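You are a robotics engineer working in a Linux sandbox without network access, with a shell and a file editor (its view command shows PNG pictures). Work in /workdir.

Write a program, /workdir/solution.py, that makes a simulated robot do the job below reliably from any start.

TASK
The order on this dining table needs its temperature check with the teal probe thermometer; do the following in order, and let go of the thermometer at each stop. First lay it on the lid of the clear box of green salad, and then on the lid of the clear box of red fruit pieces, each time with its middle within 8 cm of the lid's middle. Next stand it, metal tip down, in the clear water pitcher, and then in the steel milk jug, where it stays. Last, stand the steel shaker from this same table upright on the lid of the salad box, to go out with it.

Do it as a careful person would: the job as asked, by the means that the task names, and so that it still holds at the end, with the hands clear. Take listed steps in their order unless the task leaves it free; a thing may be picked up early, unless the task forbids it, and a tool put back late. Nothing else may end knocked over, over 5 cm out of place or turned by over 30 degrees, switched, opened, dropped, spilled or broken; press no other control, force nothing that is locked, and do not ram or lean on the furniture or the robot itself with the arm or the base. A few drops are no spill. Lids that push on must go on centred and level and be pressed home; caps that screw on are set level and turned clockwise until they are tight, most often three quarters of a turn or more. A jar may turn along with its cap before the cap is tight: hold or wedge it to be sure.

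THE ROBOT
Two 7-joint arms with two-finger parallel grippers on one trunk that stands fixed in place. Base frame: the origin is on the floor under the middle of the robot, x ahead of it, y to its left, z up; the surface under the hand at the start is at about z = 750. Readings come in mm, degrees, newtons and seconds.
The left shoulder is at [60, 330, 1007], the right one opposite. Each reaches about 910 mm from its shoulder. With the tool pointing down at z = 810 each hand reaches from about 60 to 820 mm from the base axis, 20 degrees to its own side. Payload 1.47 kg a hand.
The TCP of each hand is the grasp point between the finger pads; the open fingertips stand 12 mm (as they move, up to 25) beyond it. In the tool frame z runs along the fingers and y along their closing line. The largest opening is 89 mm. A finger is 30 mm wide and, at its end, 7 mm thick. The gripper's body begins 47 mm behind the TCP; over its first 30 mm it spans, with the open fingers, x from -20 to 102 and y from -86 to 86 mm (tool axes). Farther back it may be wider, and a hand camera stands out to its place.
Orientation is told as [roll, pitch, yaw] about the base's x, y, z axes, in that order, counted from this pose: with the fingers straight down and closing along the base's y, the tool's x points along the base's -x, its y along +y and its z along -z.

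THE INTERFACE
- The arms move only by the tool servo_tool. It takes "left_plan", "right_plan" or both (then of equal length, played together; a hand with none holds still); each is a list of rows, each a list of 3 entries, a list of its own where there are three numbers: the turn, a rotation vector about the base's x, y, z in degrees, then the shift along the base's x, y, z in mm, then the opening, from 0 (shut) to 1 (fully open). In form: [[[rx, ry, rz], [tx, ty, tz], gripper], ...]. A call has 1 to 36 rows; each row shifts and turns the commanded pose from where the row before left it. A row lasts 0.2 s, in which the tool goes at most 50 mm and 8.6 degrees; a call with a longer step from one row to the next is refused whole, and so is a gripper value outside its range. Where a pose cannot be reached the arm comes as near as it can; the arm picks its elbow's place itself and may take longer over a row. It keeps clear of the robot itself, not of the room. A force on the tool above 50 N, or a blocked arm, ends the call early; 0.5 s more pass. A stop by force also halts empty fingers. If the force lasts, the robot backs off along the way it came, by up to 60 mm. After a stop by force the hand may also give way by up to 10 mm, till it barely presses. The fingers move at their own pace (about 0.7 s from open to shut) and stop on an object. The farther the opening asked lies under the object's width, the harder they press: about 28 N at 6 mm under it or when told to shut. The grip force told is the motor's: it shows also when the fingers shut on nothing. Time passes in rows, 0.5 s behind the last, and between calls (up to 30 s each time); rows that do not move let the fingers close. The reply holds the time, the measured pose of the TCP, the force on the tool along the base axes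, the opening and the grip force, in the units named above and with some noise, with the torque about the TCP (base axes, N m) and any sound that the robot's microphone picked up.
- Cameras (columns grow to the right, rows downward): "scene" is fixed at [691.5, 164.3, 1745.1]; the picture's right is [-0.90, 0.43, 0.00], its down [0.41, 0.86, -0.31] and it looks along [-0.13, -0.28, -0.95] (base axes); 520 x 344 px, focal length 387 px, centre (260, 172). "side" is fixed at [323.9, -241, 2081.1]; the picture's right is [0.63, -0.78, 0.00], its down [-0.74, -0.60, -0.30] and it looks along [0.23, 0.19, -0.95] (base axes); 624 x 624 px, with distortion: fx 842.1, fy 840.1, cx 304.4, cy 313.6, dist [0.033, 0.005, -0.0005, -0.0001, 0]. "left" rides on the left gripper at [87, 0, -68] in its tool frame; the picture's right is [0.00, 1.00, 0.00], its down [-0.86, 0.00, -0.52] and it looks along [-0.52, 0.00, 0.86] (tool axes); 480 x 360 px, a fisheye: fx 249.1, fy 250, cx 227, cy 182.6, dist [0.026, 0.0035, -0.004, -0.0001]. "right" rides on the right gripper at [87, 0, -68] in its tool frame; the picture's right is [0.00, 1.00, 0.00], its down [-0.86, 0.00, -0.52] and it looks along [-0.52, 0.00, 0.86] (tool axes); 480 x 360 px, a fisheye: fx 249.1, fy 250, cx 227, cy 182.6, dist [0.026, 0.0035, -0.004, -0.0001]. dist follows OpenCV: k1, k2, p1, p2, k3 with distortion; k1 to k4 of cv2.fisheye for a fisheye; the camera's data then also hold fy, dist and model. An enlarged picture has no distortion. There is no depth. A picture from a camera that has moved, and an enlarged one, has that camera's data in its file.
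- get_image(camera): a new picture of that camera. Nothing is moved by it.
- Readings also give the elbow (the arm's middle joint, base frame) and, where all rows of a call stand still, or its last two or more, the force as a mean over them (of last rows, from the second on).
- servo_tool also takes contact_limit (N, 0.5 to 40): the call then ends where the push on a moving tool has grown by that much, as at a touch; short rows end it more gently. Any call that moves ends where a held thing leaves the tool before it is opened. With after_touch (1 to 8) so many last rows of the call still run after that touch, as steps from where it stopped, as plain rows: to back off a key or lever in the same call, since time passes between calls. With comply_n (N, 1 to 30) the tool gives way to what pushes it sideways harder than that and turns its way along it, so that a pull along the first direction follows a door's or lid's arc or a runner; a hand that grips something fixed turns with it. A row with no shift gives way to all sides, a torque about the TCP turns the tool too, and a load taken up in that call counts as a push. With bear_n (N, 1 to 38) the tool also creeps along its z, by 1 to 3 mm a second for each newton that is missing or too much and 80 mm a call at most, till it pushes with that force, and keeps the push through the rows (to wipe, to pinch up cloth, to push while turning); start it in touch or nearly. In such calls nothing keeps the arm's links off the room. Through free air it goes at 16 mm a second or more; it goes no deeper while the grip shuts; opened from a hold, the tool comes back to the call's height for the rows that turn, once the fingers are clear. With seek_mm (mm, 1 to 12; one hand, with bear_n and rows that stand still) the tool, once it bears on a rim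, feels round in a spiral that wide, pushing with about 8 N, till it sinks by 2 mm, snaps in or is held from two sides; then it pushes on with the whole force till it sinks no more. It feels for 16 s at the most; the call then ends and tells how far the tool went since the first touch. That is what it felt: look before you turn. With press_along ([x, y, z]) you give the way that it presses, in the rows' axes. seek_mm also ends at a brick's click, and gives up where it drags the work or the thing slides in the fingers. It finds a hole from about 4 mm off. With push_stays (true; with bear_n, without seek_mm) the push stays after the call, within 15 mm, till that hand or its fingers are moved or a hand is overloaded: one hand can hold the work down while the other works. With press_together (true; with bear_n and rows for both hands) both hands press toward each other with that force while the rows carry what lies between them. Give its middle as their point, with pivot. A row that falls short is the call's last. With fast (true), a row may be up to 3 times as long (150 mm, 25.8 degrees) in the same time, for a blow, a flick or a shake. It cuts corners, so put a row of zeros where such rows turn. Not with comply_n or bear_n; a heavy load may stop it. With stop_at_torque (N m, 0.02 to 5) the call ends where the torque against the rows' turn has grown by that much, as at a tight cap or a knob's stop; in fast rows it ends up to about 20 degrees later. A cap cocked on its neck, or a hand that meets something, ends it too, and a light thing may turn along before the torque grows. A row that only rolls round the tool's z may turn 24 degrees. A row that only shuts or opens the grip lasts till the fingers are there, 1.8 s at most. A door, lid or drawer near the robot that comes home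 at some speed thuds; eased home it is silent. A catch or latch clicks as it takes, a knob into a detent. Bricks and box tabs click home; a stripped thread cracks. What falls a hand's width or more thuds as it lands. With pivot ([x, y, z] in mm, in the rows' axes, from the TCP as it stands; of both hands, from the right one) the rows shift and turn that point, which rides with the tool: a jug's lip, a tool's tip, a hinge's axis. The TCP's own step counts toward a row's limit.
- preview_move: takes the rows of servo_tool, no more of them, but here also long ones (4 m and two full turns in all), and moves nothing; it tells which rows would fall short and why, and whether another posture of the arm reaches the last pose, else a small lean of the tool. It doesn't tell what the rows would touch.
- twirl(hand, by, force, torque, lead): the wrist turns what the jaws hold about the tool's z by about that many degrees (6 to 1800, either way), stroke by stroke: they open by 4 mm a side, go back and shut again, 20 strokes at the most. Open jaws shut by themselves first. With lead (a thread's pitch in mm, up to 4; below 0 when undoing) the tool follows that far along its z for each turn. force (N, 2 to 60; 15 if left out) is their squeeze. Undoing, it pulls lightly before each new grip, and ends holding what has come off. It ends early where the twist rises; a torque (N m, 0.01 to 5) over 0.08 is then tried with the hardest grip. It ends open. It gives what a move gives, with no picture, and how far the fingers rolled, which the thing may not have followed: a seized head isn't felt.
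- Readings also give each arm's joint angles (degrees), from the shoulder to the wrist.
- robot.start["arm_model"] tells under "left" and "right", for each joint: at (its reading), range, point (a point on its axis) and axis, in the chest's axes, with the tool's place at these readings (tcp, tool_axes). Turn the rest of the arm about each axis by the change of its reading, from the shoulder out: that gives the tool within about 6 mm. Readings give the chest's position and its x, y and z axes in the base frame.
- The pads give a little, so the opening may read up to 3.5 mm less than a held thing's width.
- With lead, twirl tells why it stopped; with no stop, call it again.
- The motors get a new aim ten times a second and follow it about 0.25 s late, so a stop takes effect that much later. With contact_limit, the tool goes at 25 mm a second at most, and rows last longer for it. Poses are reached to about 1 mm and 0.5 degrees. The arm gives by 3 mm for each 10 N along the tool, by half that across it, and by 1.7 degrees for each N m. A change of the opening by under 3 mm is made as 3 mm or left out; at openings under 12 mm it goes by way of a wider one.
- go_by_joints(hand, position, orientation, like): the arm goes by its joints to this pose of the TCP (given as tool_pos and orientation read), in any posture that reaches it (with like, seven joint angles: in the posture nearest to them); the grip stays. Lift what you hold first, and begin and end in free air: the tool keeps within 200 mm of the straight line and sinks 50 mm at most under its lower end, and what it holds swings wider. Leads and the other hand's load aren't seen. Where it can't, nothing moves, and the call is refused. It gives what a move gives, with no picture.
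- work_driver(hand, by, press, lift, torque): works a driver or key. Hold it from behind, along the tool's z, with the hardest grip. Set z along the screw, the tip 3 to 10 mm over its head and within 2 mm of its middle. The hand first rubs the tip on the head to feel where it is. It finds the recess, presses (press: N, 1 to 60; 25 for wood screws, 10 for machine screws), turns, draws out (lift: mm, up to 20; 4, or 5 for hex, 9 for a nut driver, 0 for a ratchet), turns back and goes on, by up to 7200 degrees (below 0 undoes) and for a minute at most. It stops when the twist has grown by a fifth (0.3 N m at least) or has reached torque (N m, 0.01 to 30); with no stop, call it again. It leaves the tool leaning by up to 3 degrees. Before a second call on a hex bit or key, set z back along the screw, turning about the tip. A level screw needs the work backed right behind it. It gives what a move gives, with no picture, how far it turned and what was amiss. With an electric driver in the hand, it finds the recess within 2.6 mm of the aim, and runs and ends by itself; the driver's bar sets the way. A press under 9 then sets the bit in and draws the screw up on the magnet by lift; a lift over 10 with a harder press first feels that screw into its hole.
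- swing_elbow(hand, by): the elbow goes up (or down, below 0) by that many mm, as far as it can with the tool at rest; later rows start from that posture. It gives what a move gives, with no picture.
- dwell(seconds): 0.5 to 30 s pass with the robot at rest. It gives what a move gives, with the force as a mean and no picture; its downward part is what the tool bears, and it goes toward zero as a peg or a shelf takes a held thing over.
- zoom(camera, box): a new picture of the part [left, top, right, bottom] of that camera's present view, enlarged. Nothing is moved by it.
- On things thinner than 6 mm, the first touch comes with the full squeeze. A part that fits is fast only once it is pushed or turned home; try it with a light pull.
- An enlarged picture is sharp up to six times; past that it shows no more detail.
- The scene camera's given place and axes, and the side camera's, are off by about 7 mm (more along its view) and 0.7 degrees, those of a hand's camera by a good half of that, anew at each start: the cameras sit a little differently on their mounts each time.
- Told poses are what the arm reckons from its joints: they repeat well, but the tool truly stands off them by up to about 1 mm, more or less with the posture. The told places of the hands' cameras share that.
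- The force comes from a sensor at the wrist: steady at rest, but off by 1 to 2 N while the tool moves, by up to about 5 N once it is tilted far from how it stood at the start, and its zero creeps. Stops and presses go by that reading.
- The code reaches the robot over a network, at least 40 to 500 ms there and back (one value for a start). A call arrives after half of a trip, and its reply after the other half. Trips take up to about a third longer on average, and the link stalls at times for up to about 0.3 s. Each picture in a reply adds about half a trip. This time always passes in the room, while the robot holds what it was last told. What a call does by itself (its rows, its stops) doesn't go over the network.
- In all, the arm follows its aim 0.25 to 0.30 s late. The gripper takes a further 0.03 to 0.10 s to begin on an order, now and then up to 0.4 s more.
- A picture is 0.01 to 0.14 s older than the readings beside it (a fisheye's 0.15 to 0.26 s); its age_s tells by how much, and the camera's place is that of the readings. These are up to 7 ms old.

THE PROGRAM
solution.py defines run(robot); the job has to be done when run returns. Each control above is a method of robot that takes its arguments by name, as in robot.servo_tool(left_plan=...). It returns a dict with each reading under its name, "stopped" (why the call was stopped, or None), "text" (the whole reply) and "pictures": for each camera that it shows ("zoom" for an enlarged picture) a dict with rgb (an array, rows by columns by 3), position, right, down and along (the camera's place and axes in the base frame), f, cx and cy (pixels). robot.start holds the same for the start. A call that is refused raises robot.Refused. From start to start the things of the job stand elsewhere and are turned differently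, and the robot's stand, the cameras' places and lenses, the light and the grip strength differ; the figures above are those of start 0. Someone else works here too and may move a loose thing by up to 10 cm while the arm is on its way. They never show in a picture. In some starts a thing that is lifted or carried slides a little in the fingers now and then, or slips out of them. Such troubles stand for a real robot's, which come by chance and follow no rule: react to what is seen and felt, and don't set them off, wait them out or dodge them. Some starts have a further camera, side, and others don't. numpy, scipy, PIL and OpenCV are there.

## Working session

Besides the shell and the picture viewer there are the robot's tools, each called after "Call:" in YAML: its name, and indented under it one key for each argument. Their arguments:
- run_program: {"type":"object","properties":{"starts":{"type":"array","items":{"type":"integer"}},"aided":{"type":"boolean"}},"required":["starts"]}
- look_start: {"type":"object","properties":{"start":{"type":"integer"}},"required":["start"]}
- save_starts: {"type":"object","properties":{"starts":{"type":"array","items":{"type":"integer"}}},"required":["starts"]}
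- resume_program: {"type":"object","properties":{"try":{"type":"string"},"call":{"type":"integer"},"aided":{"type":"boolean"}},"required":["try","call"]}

Start 0 reads:
clock: 0.0
left_tool_pos: [367.6, 135.0, 1140.2]
left_orientation: [0.0, 0.0, 0.0]
left_contact_force: [0.0, 0.0, 0.0]
left_ft_torque: [0.0, 0.0, 0.0]
left_width: 88.9
left_gripper_force: 0.1
left_joint angles: [53.7, -21.3, -16.2, 108.6, -5.9, 91.9, -141.6]
left_elbow: [37.0, 387.0, 1298.2]
right_tool_pos: [363.4, -143.7, 1134.2]
right_orientation: [0.0, 0.2, 0.0]
right_contact_force: [0.0, 0.0, 0.0]
right_ft_torque: [0.0, 0.0, 0.0]
right_width: 88.9
right_gripper_force: 0.1
right_joint angles: [63.8, -24.6, -23.9, 110.8, -9.5, 92.1, -138.4]
right_elbow: [44.0, -410.0, 1293.0]
chest position: [-0.0, 0.0, 1006.9]
chest axes: [[1.0, 0.0, 0.0], [0.0, 1.0, 0.0], [0.0, 0.0, 1.0]]
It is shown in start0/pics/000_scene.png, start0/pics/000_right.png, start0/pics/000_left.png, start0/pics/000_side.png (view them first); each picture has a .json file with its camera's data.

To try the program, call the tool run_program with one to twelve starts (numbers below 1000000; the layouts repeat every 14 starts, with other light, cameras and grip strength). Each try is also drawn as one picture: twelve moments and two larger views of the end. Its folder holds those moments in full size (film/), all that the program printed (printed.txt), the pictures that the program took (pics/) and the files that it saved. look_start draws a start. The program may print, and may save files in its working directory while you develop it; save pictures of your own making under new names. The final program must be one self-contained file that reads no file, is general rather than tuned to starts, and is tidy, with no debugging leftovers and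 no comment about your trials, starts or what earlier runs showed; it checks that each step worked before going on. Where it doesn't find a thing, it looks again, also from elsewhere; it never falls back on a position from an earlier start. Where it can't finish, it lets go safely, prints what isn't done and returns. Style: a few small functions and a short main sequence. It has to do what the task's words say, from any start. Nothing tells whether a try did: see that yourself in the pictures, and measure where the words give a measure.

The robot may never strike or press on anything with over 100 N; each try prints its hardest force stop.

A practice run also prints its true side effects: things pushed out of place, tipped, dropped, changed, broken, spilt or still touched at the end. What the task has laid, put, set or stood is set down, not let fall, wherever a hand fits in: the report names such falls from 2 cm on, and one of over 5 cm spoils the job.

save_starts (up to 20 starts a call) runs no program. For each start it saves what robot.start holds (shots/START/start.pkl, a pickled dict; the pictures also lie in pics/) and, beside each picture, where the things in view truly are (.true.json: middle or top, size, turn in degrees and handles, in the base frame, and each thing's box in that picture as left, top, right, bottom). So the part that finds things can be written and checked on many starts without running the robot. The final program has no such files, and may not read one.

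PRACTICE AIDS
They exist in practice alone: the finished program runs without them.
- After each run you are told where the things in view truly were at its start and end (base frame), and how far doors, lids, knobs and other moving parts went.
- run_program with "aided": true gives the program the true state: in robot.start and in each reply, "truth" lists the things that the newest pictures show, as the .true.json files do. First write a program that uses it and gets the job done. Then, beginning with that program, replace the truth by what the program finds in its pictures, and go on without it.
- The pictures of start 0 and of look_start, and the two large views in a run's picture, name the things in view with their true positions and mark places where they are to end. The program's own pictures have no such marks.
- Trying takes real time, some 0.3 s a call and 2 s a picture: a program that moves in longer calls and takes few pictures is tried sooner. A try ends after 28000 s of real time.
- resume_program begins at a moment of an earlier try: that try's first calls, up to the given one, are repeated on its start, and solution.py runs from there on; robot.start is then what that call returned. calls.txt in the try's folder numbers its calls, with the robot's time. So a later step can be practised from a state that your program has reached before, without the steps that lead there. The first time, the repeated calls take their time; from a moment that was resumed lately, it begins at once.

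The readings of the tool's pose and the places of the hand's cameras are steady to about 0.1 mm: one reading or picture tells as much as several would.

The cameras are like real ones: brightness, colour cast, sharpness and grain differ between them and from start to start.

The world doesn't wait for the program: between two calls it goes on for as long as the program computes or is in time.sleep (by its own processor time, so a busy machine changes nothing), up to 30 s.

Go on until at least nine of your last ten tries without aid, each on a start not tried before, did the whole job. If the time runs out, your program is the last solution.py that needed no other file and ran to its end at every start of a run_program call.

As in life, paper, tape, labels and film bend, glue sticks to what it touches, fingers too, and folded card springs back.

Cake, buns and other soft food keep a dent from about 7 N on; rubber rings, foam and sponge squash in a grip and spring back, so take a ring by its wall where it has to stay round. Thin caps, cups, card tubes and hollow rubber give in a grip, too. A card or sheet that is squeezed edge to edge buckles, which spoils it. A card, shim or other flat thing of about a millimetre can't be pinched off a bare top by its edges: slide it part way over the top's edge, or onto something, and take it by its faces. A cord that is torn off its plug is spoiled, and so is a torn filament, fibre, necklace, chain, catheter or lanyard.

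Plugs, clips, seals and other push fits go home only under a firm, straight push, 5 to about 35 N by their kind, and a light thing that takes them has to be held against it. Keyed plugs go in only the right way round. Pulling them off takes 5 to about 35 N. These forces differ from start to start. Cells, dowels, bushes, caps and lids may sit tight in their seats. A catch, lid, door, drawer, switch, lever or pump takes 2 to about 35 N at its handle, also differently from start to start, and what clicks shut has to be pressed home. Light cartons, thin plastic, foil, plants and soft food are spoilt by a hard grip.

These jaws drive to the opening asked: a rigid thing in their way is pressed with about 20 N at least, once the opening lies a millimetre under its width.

```bash
cd /workdir; ls -laR . | head -50; cat start0/pics/*.json; nproc; free -g; python3 -c "import cv2, scipy, numpy; print(cv2.__version__, scipy.__version__, numpy.__version__)"; pip list 2>/dev/null
```

```text
.:
total 16
drwxr-xr-x  4 agent agent 4096 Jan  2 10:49 .
drwxr-xr-x 22 root  root  4096 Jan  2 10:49 ..
drwxr-xr-x  2 agent agent 4096 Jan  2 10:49 pics
drwxr-xr-x  3 agent agent 4096 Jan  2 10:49 start0

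./pics:
total 8
drwxr-xr-x 2 agent agent 4096 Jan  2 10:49 .
drwxr-xr-x 4 agent agent 4096 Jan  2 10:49 ..

./start0:
total 12
drwxr-xr-x 3 agent agent 4096 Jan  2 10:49 .
drwxr-xr-x 4 agent agent 4096 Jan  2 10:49 ..
drwxr-xr-x 2 agent agent 4096 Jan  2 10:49 pics

./start0/pics:
total 1364
drwxr-xr-x 2 agent agent   4096 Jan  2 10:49 .
drwxr-xr-x 3 agent agent   4096 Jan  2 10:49 ..
-rw-r--r-- 1 agent agent    269 Jan  1  1970 000_left.json
-rw-r--r-- 1 agent agent 274897 Jan  1  1970 000_left.png
-rw-r--r-- 1 agent agent    268 Jan  1  1970 000_right.json
-rw-r--r-- 1 agent agent 257969 Jan  1  1970 000_right.png
-rw-r--r-- 1 agent agent    196 Jan  1  1970 000_scene.json
-rw-r--r-- 1 agent agent 282654 Jan  1  1970 000_scene.png
-rw-r--r-- 1 agent agent    273 Jan  1  1970 000_side.json
-rw-r--r-- 1 agent agent 546949 Jan  1  1970 000_side.png
{"position": [281.3, 134.1, 1208.4], "right": [-0.0009, 1.0, -0.0002], "down": [0.8558, 0.0008, 0.5172], "along": [0.5172, 0.0003, -0.8558], "f": 249.1, "cx": 227.0, "cy": 182.6, "fy": 250.0, "dist": [0.026, 0.0035, -0.004, -0.0001], "model": "fisheye", "age_s": 0.247}{"position": [277.4, -143.2, 1202.4], "right": [-0.0, 1.0, -0.0003], "down": [0.8581, 0.0001, 0.5136], "along": [0.5136, -0.0003, -0.8581], "f": 249.1, "cx": 227.0, "cy": 182.6, "fy": 250.0, "dist": [0.026, 0.0035, -0.004, -0.0001], "model": "fisheye", "age_s": 0.172}{"position": [691.5, 164.3, 1745.1], "right": [-0.9036, 0.4283, 0.0], "down": [0.4069, 0.8584, -0.3125], "along": [-0.1338, -0.2824, -0.9499], "f": 387.1, "cx": 260.0, "cy": 172.0, "age_s": 0.061}{"position": [323.9, -241.0, 2081.1], "right": [0.627, -0.7791, 0.0], "down": [-0.7438, -0.5986, -0.2976], "along": [0.2318, 0.1866, -0.9547], "f": 842.1, "cx": 304.4, "cy": 313.6, "fy": 840.1, "dist": [0.033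, 0.005, -0.0005, -0.0001, 0], "model": "radial", "age_s": 0.044}2
               total        used        free      shared  buff/cache   available
Mem:               3           0           3           0           0           3
Swap:              0           0           0
4.12.0 1.16.1 2.3.5
```

View /workdir/start0/pics/000_scene.png

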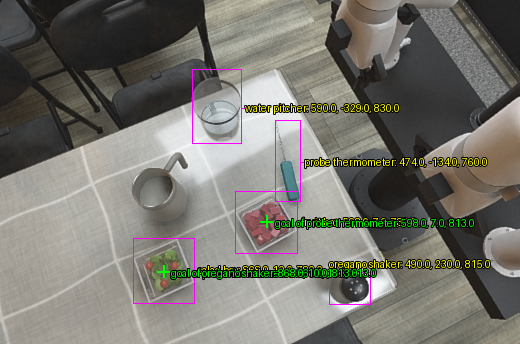

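View /workdir/start0/pics/000_side.png

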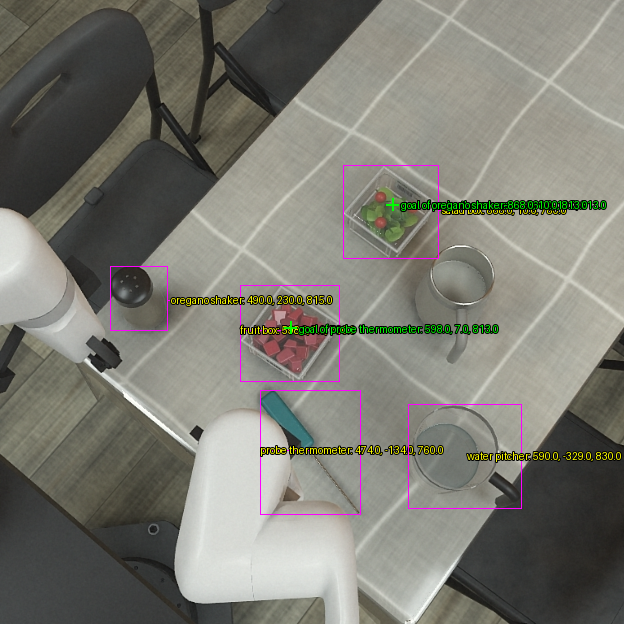

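View /workdir/start0/pics/000_left.png

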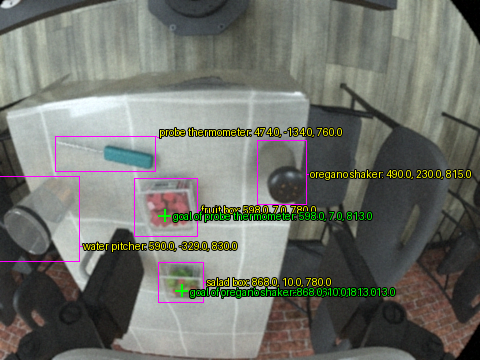

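View /workdir/start0/pics/000_right.png

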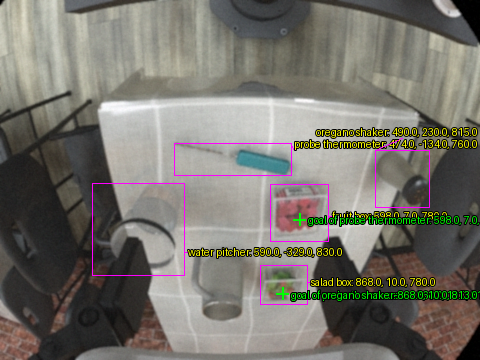

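Call:
save_starts:
  starts: [0,1,2,3,4,5,6,7,8,9,10,11,12,13,14,15,16,17,18,19]

```text
shots/0: start.pkl, pics/000_scene.true.json, pics/000_right.true.json, pics/000_left.true.json, pics/000_side.true.json
shots/1: start.pkl, pics/000_scene.true.json, pics/000_right.true.json, pics/000_left.true.json, pics/000_side.true.json
shots/2: start.pkl, pics/000_scene.true.json, pics/000_right.true.json, pics/000_left.true.json, pics/000_side.true.json
shots/3: start.pkl, pics/000_scene.true.json, pics/000_right.true.json, pics/000_left.true.json, pics/000_side.true.json
shots/4: start.pkl, pics/000_scene.true.json, pics/000_right.true.json, pics/000_left.true.json, pics/000_side.true.json
shots/5: start.pkl, pics/000_scene.true.json, pics/000_right.true.json, pics/000_left.true.json, pics/000_side.true.json
shots/6: start.pkl, pics/000_scene.true.json, pics/000_right.true.json, pics/000_left.true.json, pics/000_side.true.json
shots/7: start.pkl, pics/000_scene.true.json, pics/000_right.true.json, pics/000_left.true.json, pics/000_side.true.json
shots/8: start.pkl, pics/000_scene.true.json, pics/000_right.true.json, pics/000_left.true.json, pics/000_side.true.json
shots/9: start.pkl, pics/000_scene.true.json, pics/000_right.true.json, pics/000_left.true.json, pics/000_side.true.json
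shots/10: start.pkl, pics/000_scene.true.json, pics/000_right.true.json, pics/000_left.true.json, pics/000_side.true.json
shots/11: start.pkl, pics/000_scene.true.json, pics/000_right.true.json, pics/000_left.true.json, pics/000_side.true.json
shots/12: start.pkl, pics/000_scene.true.json, pics/000_right.true.json, pics/000_left.true.json, pics/000_side.true.json
shots/13: start.pkl, pics/000_scene.true.json, pics/000_right.true.json, pics/000_left.true.json, pics/000_side.true.json
shots/14: start.pkl, pics/000_scene.true.json, pics/000_right.true.json, pics/000_left.true.json, pics/000_side.true.json
shots/15: start.pkl, pics/000_scene.true.json, pics/000_right.true.json, pics/000_left.true.json, pics/000_side.true.json
shots/16: start.pkl, pics/000_scene.true.json, pics/000_right.true.json, pics/000_left.true.json, pics/000_side.true.json
shots/17: start.pkl, pics/000_scene.true.json, pics/000_right.true.json, pics/000_left.true.json, pics/000_side.true.json
shots/18: start.pkl, pics/000_scene.true.json, pics/000_right.true.json, pics/000_left.true.json, pics/000_side.true.json
shots/19: start.pkl, pics/000_scene.true.json, pics/000_right.true.json, pics/000_left.true.json, pics/000_side.true.json
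```

```bash
cd /workdir; ls shots/0 shots/0/pics; cat shots/0/pics/000_scene.true.json; echo; cat shots/0/pics/000_right.true.json; echo; python3 -c "
import pickle
s=pickle.load(open('shots/0/start.pkl','rb'))
for k,v in s.items():
    if k=='pictures':
        for c,p in v.items(): print(c,{a:(b.shape if a=='rgb' else b) for a,b in p.items()})
    else: print(k,':',v)
"
```

```text
shots/0:
pics
start.pkl

shots/0/pics:
000_left.json
000_left.png
000_left.true.json
000_right.json
000_right.png
000_right.true.json
000_scene.json
000_scene.png
000_scene.true.json
000_side.json
000_side.png
000_side.true.json
{"time_s": 0.0, "things": [{"name": "probe thermometer", "centre": [474.0, -134.0, 760.0], "size": [235.0, 32.0, 20.0], "yaw": 77.0, "tilt": 0, "foot_top_z": [750.0, 770.0], "handles": [[490.0, -69.0, 760.0]], "box": [275, 120, 300, 201]}, {"name": "salad box", "centre": [868.0, 10.0, 780.0], "size": [106.0, 106.0, 60.0], "yaw": 90.0, "tilt": 0, "foot_top_z": [750.0, 810.0], "box": [133, 238, 194, 303]}, {"name": "fruit box", "centre": [598.0, 7.0, 780.0], "size": [106.0, 106.0, 60.0], "yaw": -86.0, "tilt": 0, "foot_top_z": [750.0, 810.0], "box": [235, 191, 297, 253]}, {"name": "oregano shaker", "centre": [490.0, 230.0, 815.0], "size": [74.0, 74.0, 130.0], "yaw": 0.0, "tilt": 0, "foot_top_z": [750.0, 880.0], "box": [329, 272, 370, 304]}, {"name": "water pitcher", "centre": [590.0, -329.0, 830.0], "size": [120.0, 174.0, 160.0], "yaw": 0.0, "tilt": 0, "foot_top_z": [750.0, 910.0], "handles": [[590.0, -405.0, 838.0]], "box": [192, 69, 241, 143]}]}
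{"time_s": 0.0, "things": [{"name": "probe thermometer", "centre": [474.0, -134.0, 760.0], "size": [235.0, 32.0, 20.0], "yaw": 77.0, "tilt": 0, "foot_top_z": [750.0, 770.0], "handles": [[490.0, -69.0, 760.0]], "box": [174, 143, 291, 175]}, {"name": "salad box", "centre": [868.0, 10.0, 780.0], "size": [106.0, 106.0, 60.0], "yaw": 90.0, "tilt": 0, "foot_top_z": [750.0, 810.0], "box": [260, 265, 307, 304]}, {"name": "fruit box", "centre": [598.0, 7.0, 780.0], "size": [106.0, 106.0, 60.0], "yaw": -86.0, "tilt": 0, "foot_top_z": [750.0, 810.0], "box": [270, 184, 328, 241]}, {"name": "oregano shaker", "centre": [490.0, 230.0, 815.0], "size": [74.0, 74.0, 130.0], "yaw": 0.0, "tilt": 0, "foot_top_z": [750.0, 880.0], "box": [375, 150, 429, 207]}, {"name": "water pitcher", "centre": [590.0, -329.0, 830.0], "size": [120.0, 174.0, 160.0], "yaw": 0.0, "tilt": 0, "foot_top_z": [750.0, 910.0], "handles": [[590.0, -405.0, 838.0]], "box": [92, 183, 184, 275]}]}
stopped : None
text : clock: 0.0
left_tool_pos: [367.6, 135.0, 1140.2]
left_orientation: [0.0, 0.0, 0.0]
left_contact_force: [0.0, 0.0, 0.0]
left_ft_torque: [0.0, 0.0, 0.0]
left_width: 88.9
left_gripper_force: 0.1
left_joint angles: [53.7, -21.3, -16.2, 108.6, -5.9, 91.9, -141.6]
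left_elbow: [37.0, 387.0, 1298.2]
right_tool_pos: [363.4, -143.7, 1134.2]
right_orientation: [0.0, 0.2, 0.0]
right_contact_force: [0.0, 0.0, 0.0]
right_ft_torque: [0.0, 0.0, 0.0]
right_width: 88.9
right_gripper_force: 0.1
right_joint angles: [63.8, -24.6, -23.9, 110.8, -9.5, 92.1, -138.4]
right_elbow: [44.0, -410.0, 1293.0]
chest position: [-0.0, 0.0, 1006.9]
chest axes: [[1.0, 0.0, 0.0], [0.0, 1.0, 0.0], [0.0, 0.0, 1.0]]
clock : 0.0
left_tool_pos : [367.6, 135.0, 1140.2]
left_orientation : [0.0, 0.0, 0.0]
left_contact_force : [0.0, 0.0, 0.0]
left_ft_torque : [0.0, 0.0, 0.0]
left_width : 88.9
left_gripper_force : 0.1
left_joint angles : [53.7, -21.3, -16.2, 108.6, -5.9, 91.9, -141.6]
left_elbow : [37.0, 387.0, 1298.2]
right_tool_pos : [363.4, -143.7, 1134.2]
right_orientation : [0.0, 0.2, 0.0]
right_contact_force : [0.0, 0.0, 0.0]
right_ft_torque : [0.0, 0.0, 0.0]
right_width : 88.9
right_gripper_force : 0.1
right_joint angles : [63.8, -24.6, -23.9, 110.8, -9.5, 92.1, -138.4]
right_elbow : [44.0, -410.0, 1293.0]
chest position : [-0.0, 0.0, 1006.9]
chest axes : [[1.0, 0.0, 0.0], [0.0, 1.0, 0.0], [0.0, 0.0, 1.0]]
scene {'position': array([ 691.5,  164.3, 1745.1]), 'right': array([-0.9036,  0.4283,  0.    ]), 'down': array([ 0.4069,  0.8584, -0.3125]), 'along': array([-0.1338, -0.2824, -0.9499]), 'f': 387.1, 'cx': 260.0, 'cy': 172.0, 'age_s': 0.061, 'rgb': (344, 520, 3)}
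right {'position': array([ 277.4, -143.2, 1202.4]), 'right': array([-0.e+00,  1.e+00, -3.e-04]), 'down': array([8.581e-01, 1.000e-04, 5.136e-01]), 'along': array([ 5.136e-01, -3.000e-04, -8.581e-01]), 'f': 249.1, 'cx': 227.0, 'cy': 182.6, 'fy': 250.0, 'dist': array([ 0.026 ,  0.0035, -0.004 , -0.0001]), 'model': 'fisheye', 'age_s': 0.172, 'rgb': (360, 480, 3)}
left {'position': array([ 281.3,  134.1, 1208.4]), 'right': array([-9.e-04,  1.e+00, -2.e-04]), 'down': array([8.558e-01, 8.000e-04, 5.172e-01]), 'along': array([ 5.172e-01,  3.000e-04, -8.558e-01]), 'f': 249.1, 'cx': 227.0, 'cy': 182.6, 'fy': 250.0, 'dist': array([ 0.026 ,  0.0035, -0.004 , -0.0001]), 'model': 'fisheye', 'age_s': 0.247, 'rgb': (360, 480, 3)}
side {'position': array([ 323.9, -241. , 2081.1]), 'right': array([ 0.627 , -0.7791,  0.    ]), 'down': array([-0.7438, -0.5986, -0.2976]), 'along': array([ 0.2318,  0.1866, -0.9547]), 'f': 842.1, 'cx': 304.4, 'cy': 313.6, 'fy': 840.1, 'dist': array([ 0.033 ,  0.005 , -0.0005, -0.0001,  0.    ]), 'model': 'radial', 'age_s': 0.044, 'rgb': (624, 624, 3)}
arm_model : {'left': {'at': [53.73, -21.33, -16.23, 108.59, -5.86, 91.95, -141.64], 'range': [[-175.0, 175.0], [-116.0, 118.0], [-175.0, 175.0], [-3.0, 181.0], [-175.0, 175.0], [-95.0, 178.0], [-175.0, 175.0]], 'point': [[60.0, 330.0, 0.0], [60.0, 330.0, 0.0], [-3.1, 415.9, 272.9], [36.6, 386.8, 291.3], [307.8, 182.1, 380.0], [307.8, 182.1, 380.0], [367.4, 135.0, 283.0]], 'axis': [[0.0, 0.0, -1.0], [0.8063, 0.5916, 0.0], [0.2152, -0.2933, -0.9315], [0.6202, 0.7779, -0.1017], [-0.7836, 0.6203, -0.0341], [0.6207, 0.7841, 0.0005], [-0.0004, -0.0003, 1.0]], 'slides': [False, False, False, False, False, False, False], 'tcp': [367.5, 135.0, 133.2], 'tool_axes': [[-1.0, 0.0001, -0.0004], [0.0001, 1.0, 0.0003], [0.0004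, 0.0003, -1.0]]}, 'right': {'at': [63.76, -24.63, -23.86, 110.8, -9.55, 92.08, -138.43], 'range': [[-175.0, 175.0], [-116.0, 118.0], [-175.0, 175.0], [-3.0, 181.0], [-175.0, 175.0], [-95.0, 178.0], [-175.0, 175.0]], 'point': [[60.0, -330.0, 0.0], [60.0, -330.0, 0.0], [6.0, -439.5, 266.3], [44.4, -409.8, 286.4], [307.4, -194.3, 374.2], [307.4, -194.3, 374.2], [363.9, -143.9, 277.0]], 'axis': [[0.0, 0.0, 1.0], [-0.8969, 0.4422, 0.0], [-0.1843, -0.3738, 0.909], [-0.6577, 0.7342, 0.1686], [0.7483, 0.6626, 0.0335], [-0.663, 0.7486, 0.0029], [-0.004, 0.0003, -1.0]], 'slides': [False, False, False, False, False, False, False], 'tcp': [363.3, -143.8, 127.2], 'tool_axes': [[-1.0, 0.0007, 0.004], [0.0007, 1.0, 0.0003], [-0.004, 0.0003, -1.0]]}}
```

```bash
cd /workdir; cat > mont.py <<'E'
import sys,pickle,numpy as np,cv2
def mont(ims,cols,path,labels=None):
    h=max(i.shape[0] for i in ims); w=max(i.shape[1] for i in ims)
    rows=(len(ims)+cols-1)//cols
    M=np.zeros((rows*h,cols*w,3),np.uint8)
    for k,i in enumerate(ims):
        i=np.ascontiguousarray(i).copy()
        if labels: cv2.putText(i,str(labels[k]),(4,18),0,0.6,(255,255,0),2)
        M[k//cols*h:k//cols*h+i.shape[0],k%cols*w:k%cols*w+i.shape[1]]=i
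    cv2.imwrite(path,M[...,::-1])
if __name__=='__main__':
    cam=sys.argv[1]; ss=[int(a) for a in sys.argv[3:]]
    ims=[pickle.load(open(f'shots/{s}/start.pkl','rb'))['pictures'][cam]['rgb'] for s in ss]
    mont(ims,3,sys.argv[2],ss)
E
mkdir -p v; python3 mont.py scene v/a.png 0 1 2 3 4 5 6 7 8;  python3 mont.py scene v/b.png 9 10 11 12 13 14 15 16 17
```

```text
(no output)
```

View /workdir/v/a.png

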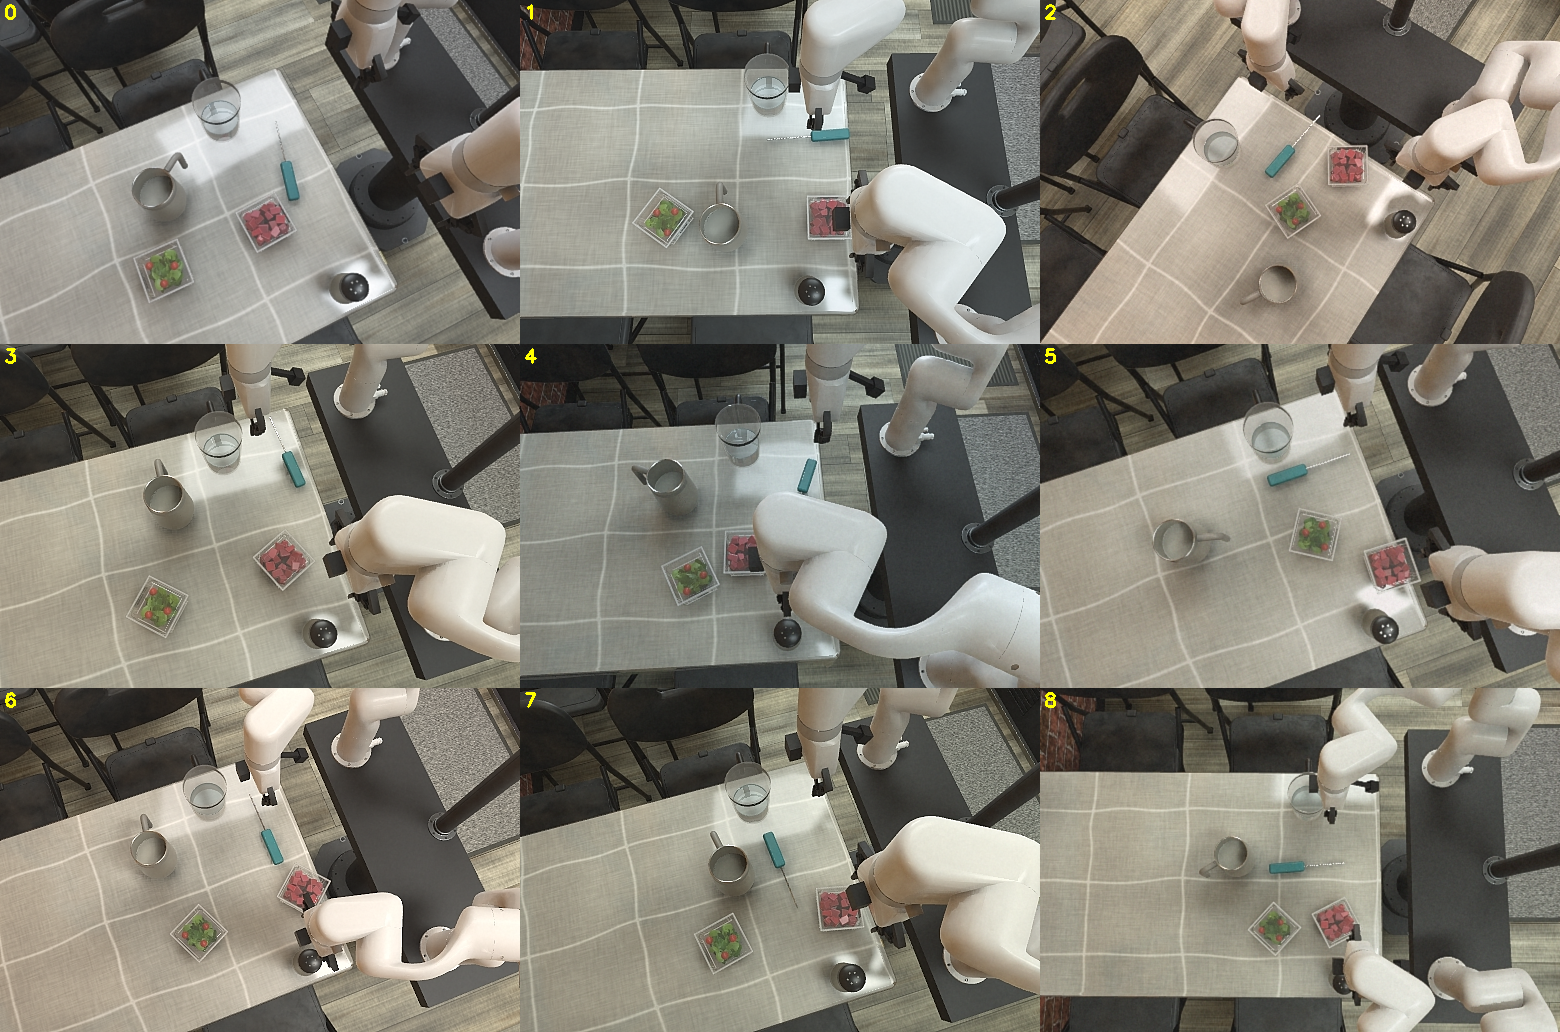

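View /workdir/v/b.png

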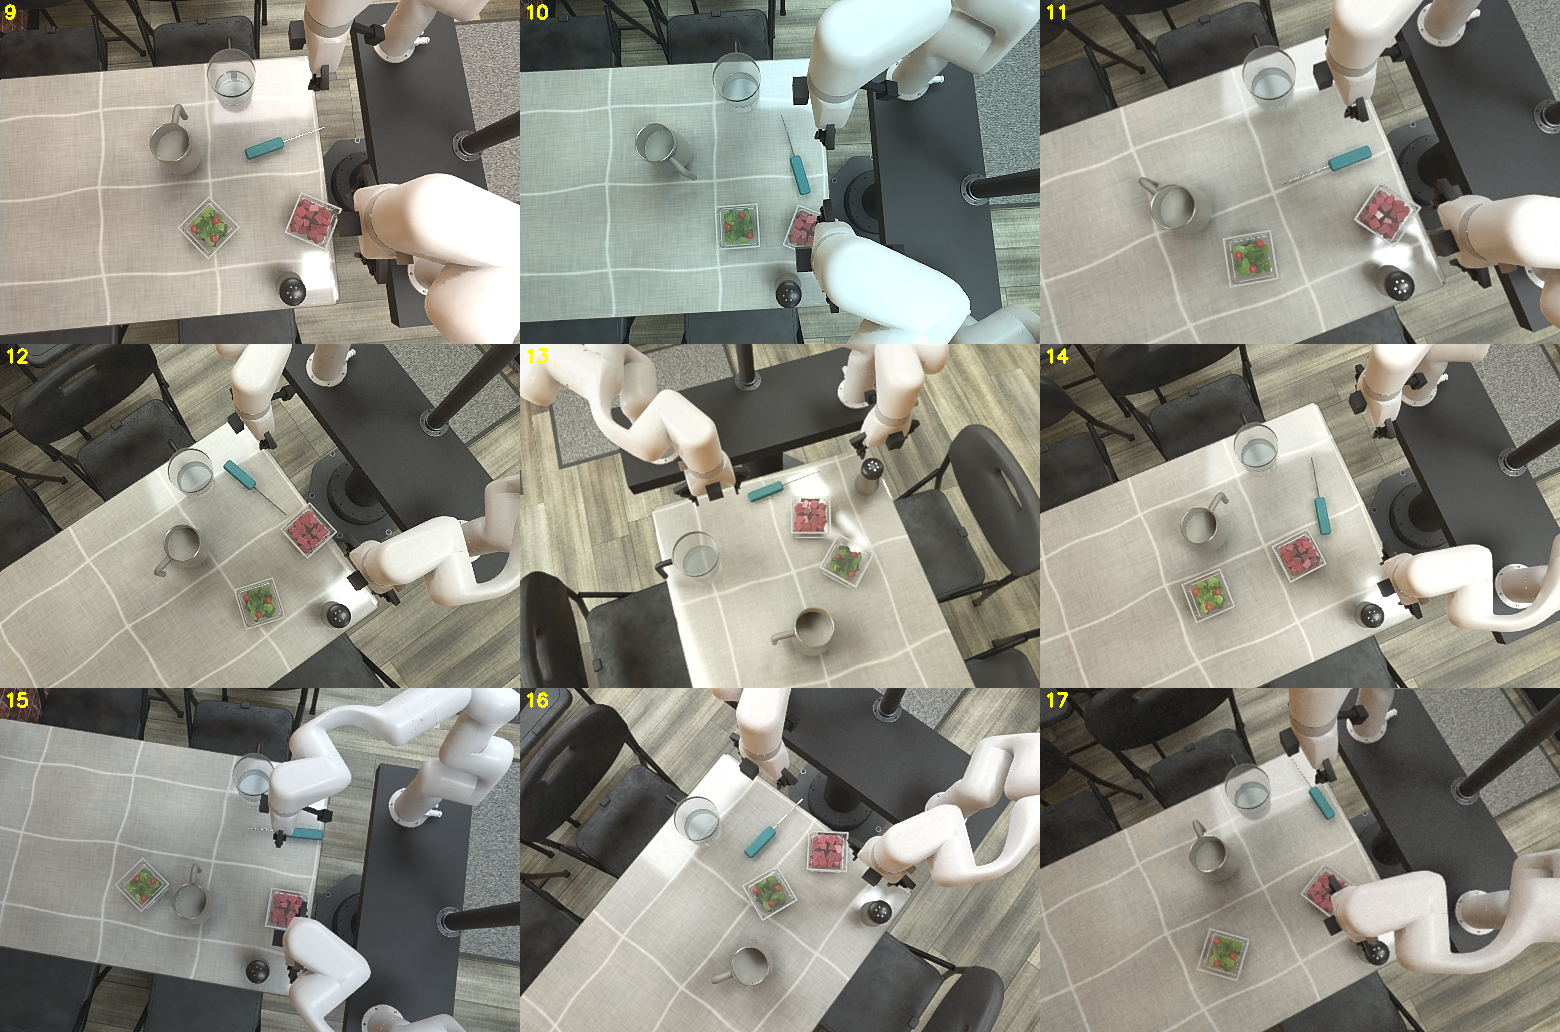

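```bash
cd /workdir; python3 -c "
import json,glob,pickle
for s in range(20):
    T={}
    for f in glob.glob(f'shots/{s}/pics/*.true.json'):
        for t in json.load(open(f))['things']: T[t['name']]=t
    st=pickle.load(open(f'shots/{s}/start.pkl','rb'))
    print(s, list(st['pictures']), st['left_tool_pos'], st['right_tool_pos'], st['left_orientation'],st['right_orientation'], st['chest position'])
    for n,t in sorted(T.items()): print('   ',n,t['centre'],t['size'],t['yaw'],t.get('handles',''))
"; python3 mont.py right v/a.png 0 1 2 3 4 5 6 7 8
```

```text
0 ['scene', 'right', 'left', 'side'] [367.6, 135.0, 1140.2] [363.4, -143.7, 1134.2] [0.0, 0.0, 0.0] [0.0, 0.2, 0.0] [-0.0, 0.0, 1006.9]
    fruit box [598.0, 7.0, 780.0] [106.0, 106.0, 60.0] -86.0 
    oregano shaker [490.0, 230.0, 815.0] [74.0, 74.0, 130.0] 0.0 
    probe thermometer [474.0, -134.0, 760.0] [235.0, 32.0, 20.0] 77.0 [[490.0, -69.0, 760.0]]
    salad box [868.0, 10.0, 780.0] [106.0, 106.0, 60.0] 90.0 
    water pitcher [590.0, -329.0, 830.0] [120.0, 174.0, 160.0] 0.0 [[590.0, -405.0, 838.0]]
1 ['scene', 'right', 'left', 'side'] [373.7, 115.7, 1110.3] [437.8, -149.7, 1054.1] [0.0, 0.0, 0.0] [0.0, 0.0, 0.0] [0.0, -0.2, 1007.0]
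    fruit box [384.0, 50.0, 780.0] [106.0, 106.0, 60.0] 0.0 
    milk jug [652.0, 49.0, 825.0] [112.0, 167.0, 150.0] 4.0 [[657.0, -23.0, 832.0]]
    oregano shaker [440.0, 230.0, 815.0] [74.0, 74.0, 130.0] 0.0 
    probe thermometer [428.0, -186.0, 760.0] [235.0, 32.0, 20.0] -176.0 [[361.0, -191.0, 760.0]]
    salad box [810.0, 47.0, 780.0] [106.0, 106.0, 60.0] -125.0 
    water pitcher [540.0, -329.0, 830.0] [120.0, 174.0, 160.0] 0.0 [[540.0, -405.0, 838.0]]
2 ['scene', 'right', 'left', 'side'] [379.9, 264.6, 1098.9] [374.3, -113.7, 1071.4] [0.1, -0.2, 0.1] [0.1, 0.1, 0.0] [0.0, 0.2, 1007.1]
    fruit box [380.0, 123.0, 780.0] [106.0, 106.0, 60.0] -56.0 
    oregano shaker [440.0, 330.0, 815.0] [74.0, 74.0, 130.0] 0.0 
    probe thermometer [408.0, -43.0, 760.0] [235.0, 32.0, 20.0] -6.0 [[475.0, -50.0, 760.0]]
    salad box [572.0, 67.0, 780.0] [106.0, 106.0, 60.0] 68.0 
    water pitcher [540.0, -229.0, 830.0] [120.0, 174.0, 160.0] 0.0 [[540.0, -305.0, 838.0]]
3 ['scene', 'right', 'left', 'side'] [349.7, 175.1, 1113.6] [417.2, -200.8, 1053.0] [0.0, 0.3, 0.0] [0.0, -0.1, 0.0] [0.0, 0.0, 1007.1]
    fruit box [417.0, 84.0, 780.0] [106.0, 106.0, 60.0] 115.0 
    milk jug [657.0, -163.0, 825.0] [112.0, 167.0, 150.0] -1.0 [[656.0, -235.0, 832.0]]
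    oregano shaker [390.0, 280.0, 815.0] [74.0, 74.0, 130.0] 0.0 
    probe thermometer [315.0, -222.0, 760.0] [235.0, 32.0, 20.0] 95.0 [[308.0, -155.0, 760.0]]
    salad box [748.0, 107.0, 780.0] [106.0, 106.0, 60.0] 48.0 
    water pitcher [490.0, -279.0, 830.0] [120.0, 174.0, 160.0] 0.0 [[490.0, -355.0, 838.0]]
4 ['scene', 'right', 'left', 'side'] [442.9, 134.1, 1063.0] [355.6, -164.3, 1105.2] [0.0, 0.0, 0.0] [0.1, 0.0, 0.0] [-0.1, 0.1, 1007.1]
    fruit box [534.0, 20.0, 780.0] [106.0, 106.0, 60.0] 88.0 
    oregano shaker [440.0, 230.0, 815.0] [74.0, 74.0, 130.0] 0.0 
    probe thermometer [378.0, -152.0, 760.0] [235.0, 32.0, 20.0] -111.0 [[353.0, -215.0, 760.0]]
    salad box [676.0, 75.0, 780.0] [106.0, 106.0, 60.0] -155.0 
    water pitcher [540.0, -329.0, 830.0] [120.0, 174.0, 160.0] 0.0 [[540.0, -405.0, 838.0]]
5 ['scene', 'right', 'left', 'side'] [369.4, 129.9, 1126.5] [392.8, -245.4, 1063.0] [0.0, 0.0, -0.1] [0.0, 0.1, -0.1] [0.1, 0.0, 1006.9]
    fruit box [358.0, 105.0, 780.0] [106.0, 106.0, 60.0] 178.0 
    oregano shaker [440.0, 230.0, 815.0] [74.0, 74.0, 130.0] 0.0 
    probe thermometer [464.0, -211.0, 760.0] [235.0, 32.0, 20.0] 0.0 [[532.0, -211.0, 760.0]]
    salad box [512.0, -32.0, 780.0] [106.0, 106.0, 60.0] -122.0 
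    water pitcher [540.0, -329.0, 830.0] [120.0, 174.0, 160.0] 0.0 [[540.0, -405.0, 838.0]]
6 ['scene', 'right', 'left', 'side'] [426.7, 179.3, 1037.8] [419.6, -195.7, 1054.8] [0.0, 0.0, 0.0] [0.0, -0.1, -0.1] [0.1, 0.2, 1007.1]
    fruit box [375.0, 42.0, 780.0] [106.0, 106.0, 60.0] -139.0 
    milk jug [730.0, -216.0, 825.0] [112.0, 167.0, 150.0] -6.0 [[723.0, -288.0, 832.0]]
    oregano shaker [440.0, 230.0, 815.0] [74.0, 74.0, 130.0] 0.0 
    probe thermometer [410.0, -175.0, 760.0] [235.0, 32.0, 20.0] 92.0 [[408.0, -108.0, 760.0]]
    salad box [687.0, 56.0, 780.0] [106.0, 106.0, 60.0] 117.0 
    water pitcher [540.0, -329.0, 830.0] [120.0, 174.0, 160.0] 0.0 [[540.0, -405.0, 838.0]]
7 ['scene', 'right', 'left', 'side'] [360.2, 153.7, 1122.6] [366.5, -138.3, 1081.3] [0.0, 0.0, 0.0] [-0.1, 0.0, 0.0] [-0.1, 0.1, 1007.0]
    fruit box [350.0, 112.0, 780.0] [106.0, 106.0, 60.0] -102.0 
    milk jug [598.0, -83.0, 825.0] [112.0, 167.0, 150.0] 11.0 [[611.0, -154.0, 832.0]]
    oregano shaker [390.0, 280.0, 815.0] [74.0, 74.0, 130.0] 0.0 
    probe thermometer [460.0, -42.0, 760.0] [235.0, 32.0, 20.0] -85.0 [[466.0, -109.0, 760.0]]
    salad box [661.0, 113.0, 780.0] [106.0, 106.0, 60.0] 103.0 
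    water pitcher [490.0, -279.0, 830.0] [120.0, 174.0, 160.0] 0.0 [[490.0, -355.0, 838.0]]
8 ['scene', 'right', 'left', 'side'] [387.9, 252.7, 1092.1] [438.0, -149.4, 1052.4] [0.0, -0.1, 0.1] [0.1, 0.0, 0.0] [-0.0, -0.0, 1006.9]
    fruit box [402.0, 164.0, 780.0] [106.0, 106.0, 60.0] 118.0 
    milk jug [731.0, -11.0, 825.0] [112.0, 167.0, 150.0] 120.0 [[793.0, 25.0, 832.0]]
    oregano shaker [390.0, 330.0, 815.0] [74.0, 74.0, 130.0] 0.0 
    probe thermometer [492.0, -8.0, 760.0] [235.0, 32.0, 20.0] 5.0 [[559.0, -2.0, 760.0]]
    salad box [587.0, 184.0, 780.0] [106.0, 106.0, 60.0] 138.0 
    water pitcher [490.0, -229.0, 830.0] [120.0, 174.0, 160.0] 0.0 [[490.0, -305.0, 838.0]]
9 ['scene', 'right', 'left', 'side'] [339.1, 195.9, 1136.8] [372.7, -120.1, 1084.9] [-0.1, -0.1, 0.0] [0.0, 0.1, 0.0] [0.1, -0.1, 1007.1]
    fruit box [365.0, 172.0, 780.0] [106.0, 106.0, 60.0] 62.0 
    milk jug [693.0, -65.0, 825.0] [112.0, 167.0, 150.0] -11.0 [[679.0, -136.0, 832.0]]
    oregano shaker [440.0, 330.0, 815.0] [74.0, 74.0, 130.0] 0.0 
    probe thermometer [410.0, -54.0, 760.0] [235.0, 32.0, 20.0] 15.0 [[475.0, -36.0, 760.0]]
    salad box [631.0, 166.0, 780.0] [106.0, 106.0, 60.0] 131.0 
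    water pitcher [540.0, -229.0, 830.0] [120.0, 174.0, 160.0] 0.0 [[540.0, -305.0, 838.0]]
10 ['scene', 'right', 'left', 'side'] [376.0, 111.0, 1119.7] [366.5, -138.3, 1132.1] [0.0, 0.0, 0.1] [-0.1, 0.1, 0.0] [-0.1, 0.1, 1007.1]
    fruit box [374.0, 91.0, 780.0] [106.0, 106.0, 60.0] 66.0 
    oregano shaker [440.0, 230.0, 815.0] [74.0, 74.0, 130.0] 0.0 
    probe thermometer [404.0, -125.0, 760.0] [235.0, 32.0, 20.0] 103.0 [[388.0, -60.0, 760.0]]
    salad box [563.0, 66.0, 780.0] [106.0, 106.0, 60.0] -89.0 
    water pitcher [540.0, -329.0, 830.0] [120.0, 174.0, 160.0] 0.0 [[540.0, -405.0, 838.0]]
11 ['scene', 'right', 'left', 'side'] [366.2, 140.0, 1078.1] [433.5, -162.4, 1052.2] [-0.1, 0.0, 0.2] [0.0, -0.1, 0.0] [0.0, 0.1, 1006.8]
    fruit box [393.0, 81.0, 780.0] [106.0, 106.0, 60.0] 125.0 
    oregano shaker [440.0, 230.0, 815.0] [74.0, 74.0, 130.0] 0.0 
    probe thermometer [481.0, -76.0, 760.0] [235.0, 32.0, 20.0] -180.0 [[414.0, -77.0, 760.0]]
    salad box [726.0, 67.0, 780.0] [106.0, 106.0, 60.0] -10.0 
    water pitcher [540.0, -329.0, 830.0] [120.0, 174.0, 160.0] 0.0 [[540.0, -405.0, 838.0]]
12 ['scene', 'right', 'left', 'side'] [412.8, 209.3, 1090.4] [414.8, -205.3, 1035.5] [0.0, 0.0, 0.0] [0.0, 0.0, 0.0] [0.0, 0.0, 1007.0]
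    fruit box [413.0, 53.0, 780.0] [106.0, 106.0, 60.0] -173.0 
    milk jug [742.0, -95.0, 825.0] [112.0, 167.0, 150.0] 102.0 [[813.0, -79.0, 832.0]]
    oregano shaker [490.0, 280.0, 815.0] [74.0, 74.0, 130.0] 0.0 
    probe thermometer [460.0, -138.0, 760.0] [235.0, 32.0, 20.0] -76.0 [[476.0, -203.0, 760.0]]
    salad box [639.0, 139.0, 780.0] [106.0, 106.0, 60.0] 73.0 
    water pitcher [590.0, -279.0, 830.0] [120.0, 174.0, 160.0] 0.0 [[590.0, -355.0, 838.0]]
13 ['scene', 'right', 'left', 'side'] [413.7, 208.2, 1038.4] [415.0, -206.0, 1049.6] [0.0, 0.0, 0.0] [-0.1, -0.1, -0.1] [-0.1, 0.3, 1006.9]
    fruit box [446.0, 31.0, 780.0] [106.0, 106.0, 60.0] -108.0 
    milk jug [755.0, -101.0, 825.0] [112.0, 167.0, 150.0] -5.0 [[749.0, -173.0, 832.0]]
    oregano shaker [390.0, 230.0, 815.0] [74.0, 74.0, 130.0] 0.0 
    probe thermometer [312.0, -4.0, 760.0] [235.0, 32.0, 20.0] -85.0 [[318.0, -71.0, 760.0]]
    salad box [603.0, 82.0, 780.0] [106.0, 106.0, 60.0] 132.0 
    water pitcher [490.0, -329.0, 830.0] [120.0, 174.0, 160.0] 0.0 [[490.0, -405.0, 838.0]]
14 ['scene', 'right', 'left', 'side'] [431.6, 167.3, 1041.1] [345.2, -184.9, 1132.3] [0.0, 0.0, 0.0] [0.0, 0.0, 0.0] [-0.1, 0.1, 1007.1]
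    fruit box [598.0, 7.0, 780.0] [106.0, 106.0, 60.0] -86.0 
    oregano shaker [490.0, 230.0, 815.0] [74.0, 74.0, 130.0] 0.0 
    probe thermometer [474.0, -134.0, 760.0] [235.0, 32.0, 20.0] 77.0 [[490.0, -69.0, 760.0]]
    salad box [868.0, 10.0, 780.0] [106.0, 106.0, 60.0] 90.0 
    water pitcher [590.0, -329.0, 830.0] [120.0, 174.0, 160.0] 0.0 [[590.0, -405.0, 838.0]]
15 ['scene', 'right', 'left', 'side'] [365.3, 141.5, 1086.9] [439.2, -144.0, 1052.1] [0.0, 0.0, 0.0] [0.0, 0.3, -0.1] [-0.2, 0.0, 1007.1]
    fruit box [384.0, 50.0, 780.0] [106.0, 106.0, 60.0] 0.0 
    milk jug [652.0, 49.0, 825.0] [112.0, 167.0, 150.0] 4.0 [[657.0, -23.0, 832.0]]
    oregano shaker [440.0, 230.0, 815.0] [74.0, 74.0, 130.0] 0.0 
    probe thermometer [428.0, -186.0, 760.0] [235.0, 32.0, 20.0] -176.0 [[361.0, -191.0, 760.0]]
    salad box [810.0, 47.0, 780.0] [106.0, 106.0, 60.0] -125.0 
    water pitcher [540.0, -329.0, 830.0] [120.0, 174.0, 160.0] 0.0 [[540.0, -405.0, 838.0]]
16 ['scene', 'right', 'left', 'side'] [395.7, 239.8, 1051.4] [382.6, -84.3, 1111.7] [0.0, 0.0, 0.0] [0.0, 0.0, 0.0] [0.2, 0.1, 1007.1]
    fruit box [380.0, 123.0, 780.0] [106.0, 106.0, 60.0] -56.0 
    oregano shaker [440.0, 330.0, 815.0] [74.0, 74.0, 130.0] 0.0 
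    probe thermometer [408.0, -43.0, 760.0] [235.0, 32.0, 20.0] -6.0 [[475.0, -50.0, 760.0]]
    salad box [572.0, 67.0, 780.0] [106.0, 106.0, 60.0] 68.0 
    water pitcher [540.0, -229.0, 830.0] [120.0, 174.0, 160.0] 0.0 [[540.0, -305.0, 838.0]]
17 ['scene', 'right', 'left', 'side'] [433.5, 161.0, 1035.3] [362.8, -147.3, 1137.9] [-0.2, -0.1, 0.0] [0.0, 0.0, 0.0] [0.1, -0.0, 1007.1]
    fruit box [417.0, 84.0, 780.0] [106.0, 106.0, 60.0] 115.0 
    milk jug [657.0, -163.0, 825.0] [112.0, 167.0, 150.0] -1.0 [[656.0, -235.0, 832.0]]
    oregano shaker [390.0, 280.0, 815.0] [74.0, 74.0, 130.0] 0.0 
    probe thermometer [315.0, -222.0, 760.0] [235.0, 32.0, 20.0] 95.0 [[308.0, -155.0, 760.0]]
    salad box [748.0, 107.0, 780.0] [106.0, 106.0, 60.0] 48.0 
    water pitcher [490.0, -279.0, 830.0] [120.0, 174.0, 160.0] 0.0 [[490.0, -355.0, 838.0]]
18 ['scene', 'right', 'left', 'side'] [430.3, 171.8, 1073.4] [405.5, -222.7, 1094.0] [-0.1, 0.0, 0.1] [0.0, 0.0, 0.0] [0.0, -0.1, 1006.9]
    fruit box [534.0, 20.0, 780.0] [106.0, 106.0, 60.0] 88.0 
    milk jug [750.0, -171.0, 825.0] [112.0, 167.0, 150.0] 65.0 [[816.0, -201.0, 832.0]]
    oregano shaker [440.0, 230.0, 815.0] [74.0, 74.0, 130.0] 0.0 
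    probe thermometer [378.0, -152.0, 760.0] [235.0, 32.0, 20.0] -111.0 [[353.0, -215.0, 760.0]]
    salad box [676.0, 75.0, 780.0] [106.0, 106.0, 60.0] -155.0 
    water pitcher [540.0, -329.0, 830.0] [120.0, 174.0, 160.0] 0.0 [[540.0, -405.0, 838.0]]
19 ['scene', 'right', 'left', 'side'] [375.5, 111.9, 1092.4] [419.1, -196.3, 1038.3] [0.0, 0.0, 0.1] [0.0, 0.0, 0.0] [0.0, -0.0, 1007.0]
    fruit box [358.0, 105.0, 780.0] [106.0, 106.0, 60.0] 178.0 
    oregano shaker [440.0, 230.0, 815.0] [74.0, 74.0, 130.0] 0.0 
    probe thermometer [464.0, -211.0, 760.0] [235.0, 32.0, 20.0] 0.0 [[532.0, -211.0, 760.0]]
    salad box [512.0, -32.0, 780.0] [106.0, 106.0, 60.0] -122.0 
    water pitcher [540.0, -329.0, 830.0] [120.0, 174.0, 160.0] 0.0 [[540.0, -405.0, 838.0]]
```

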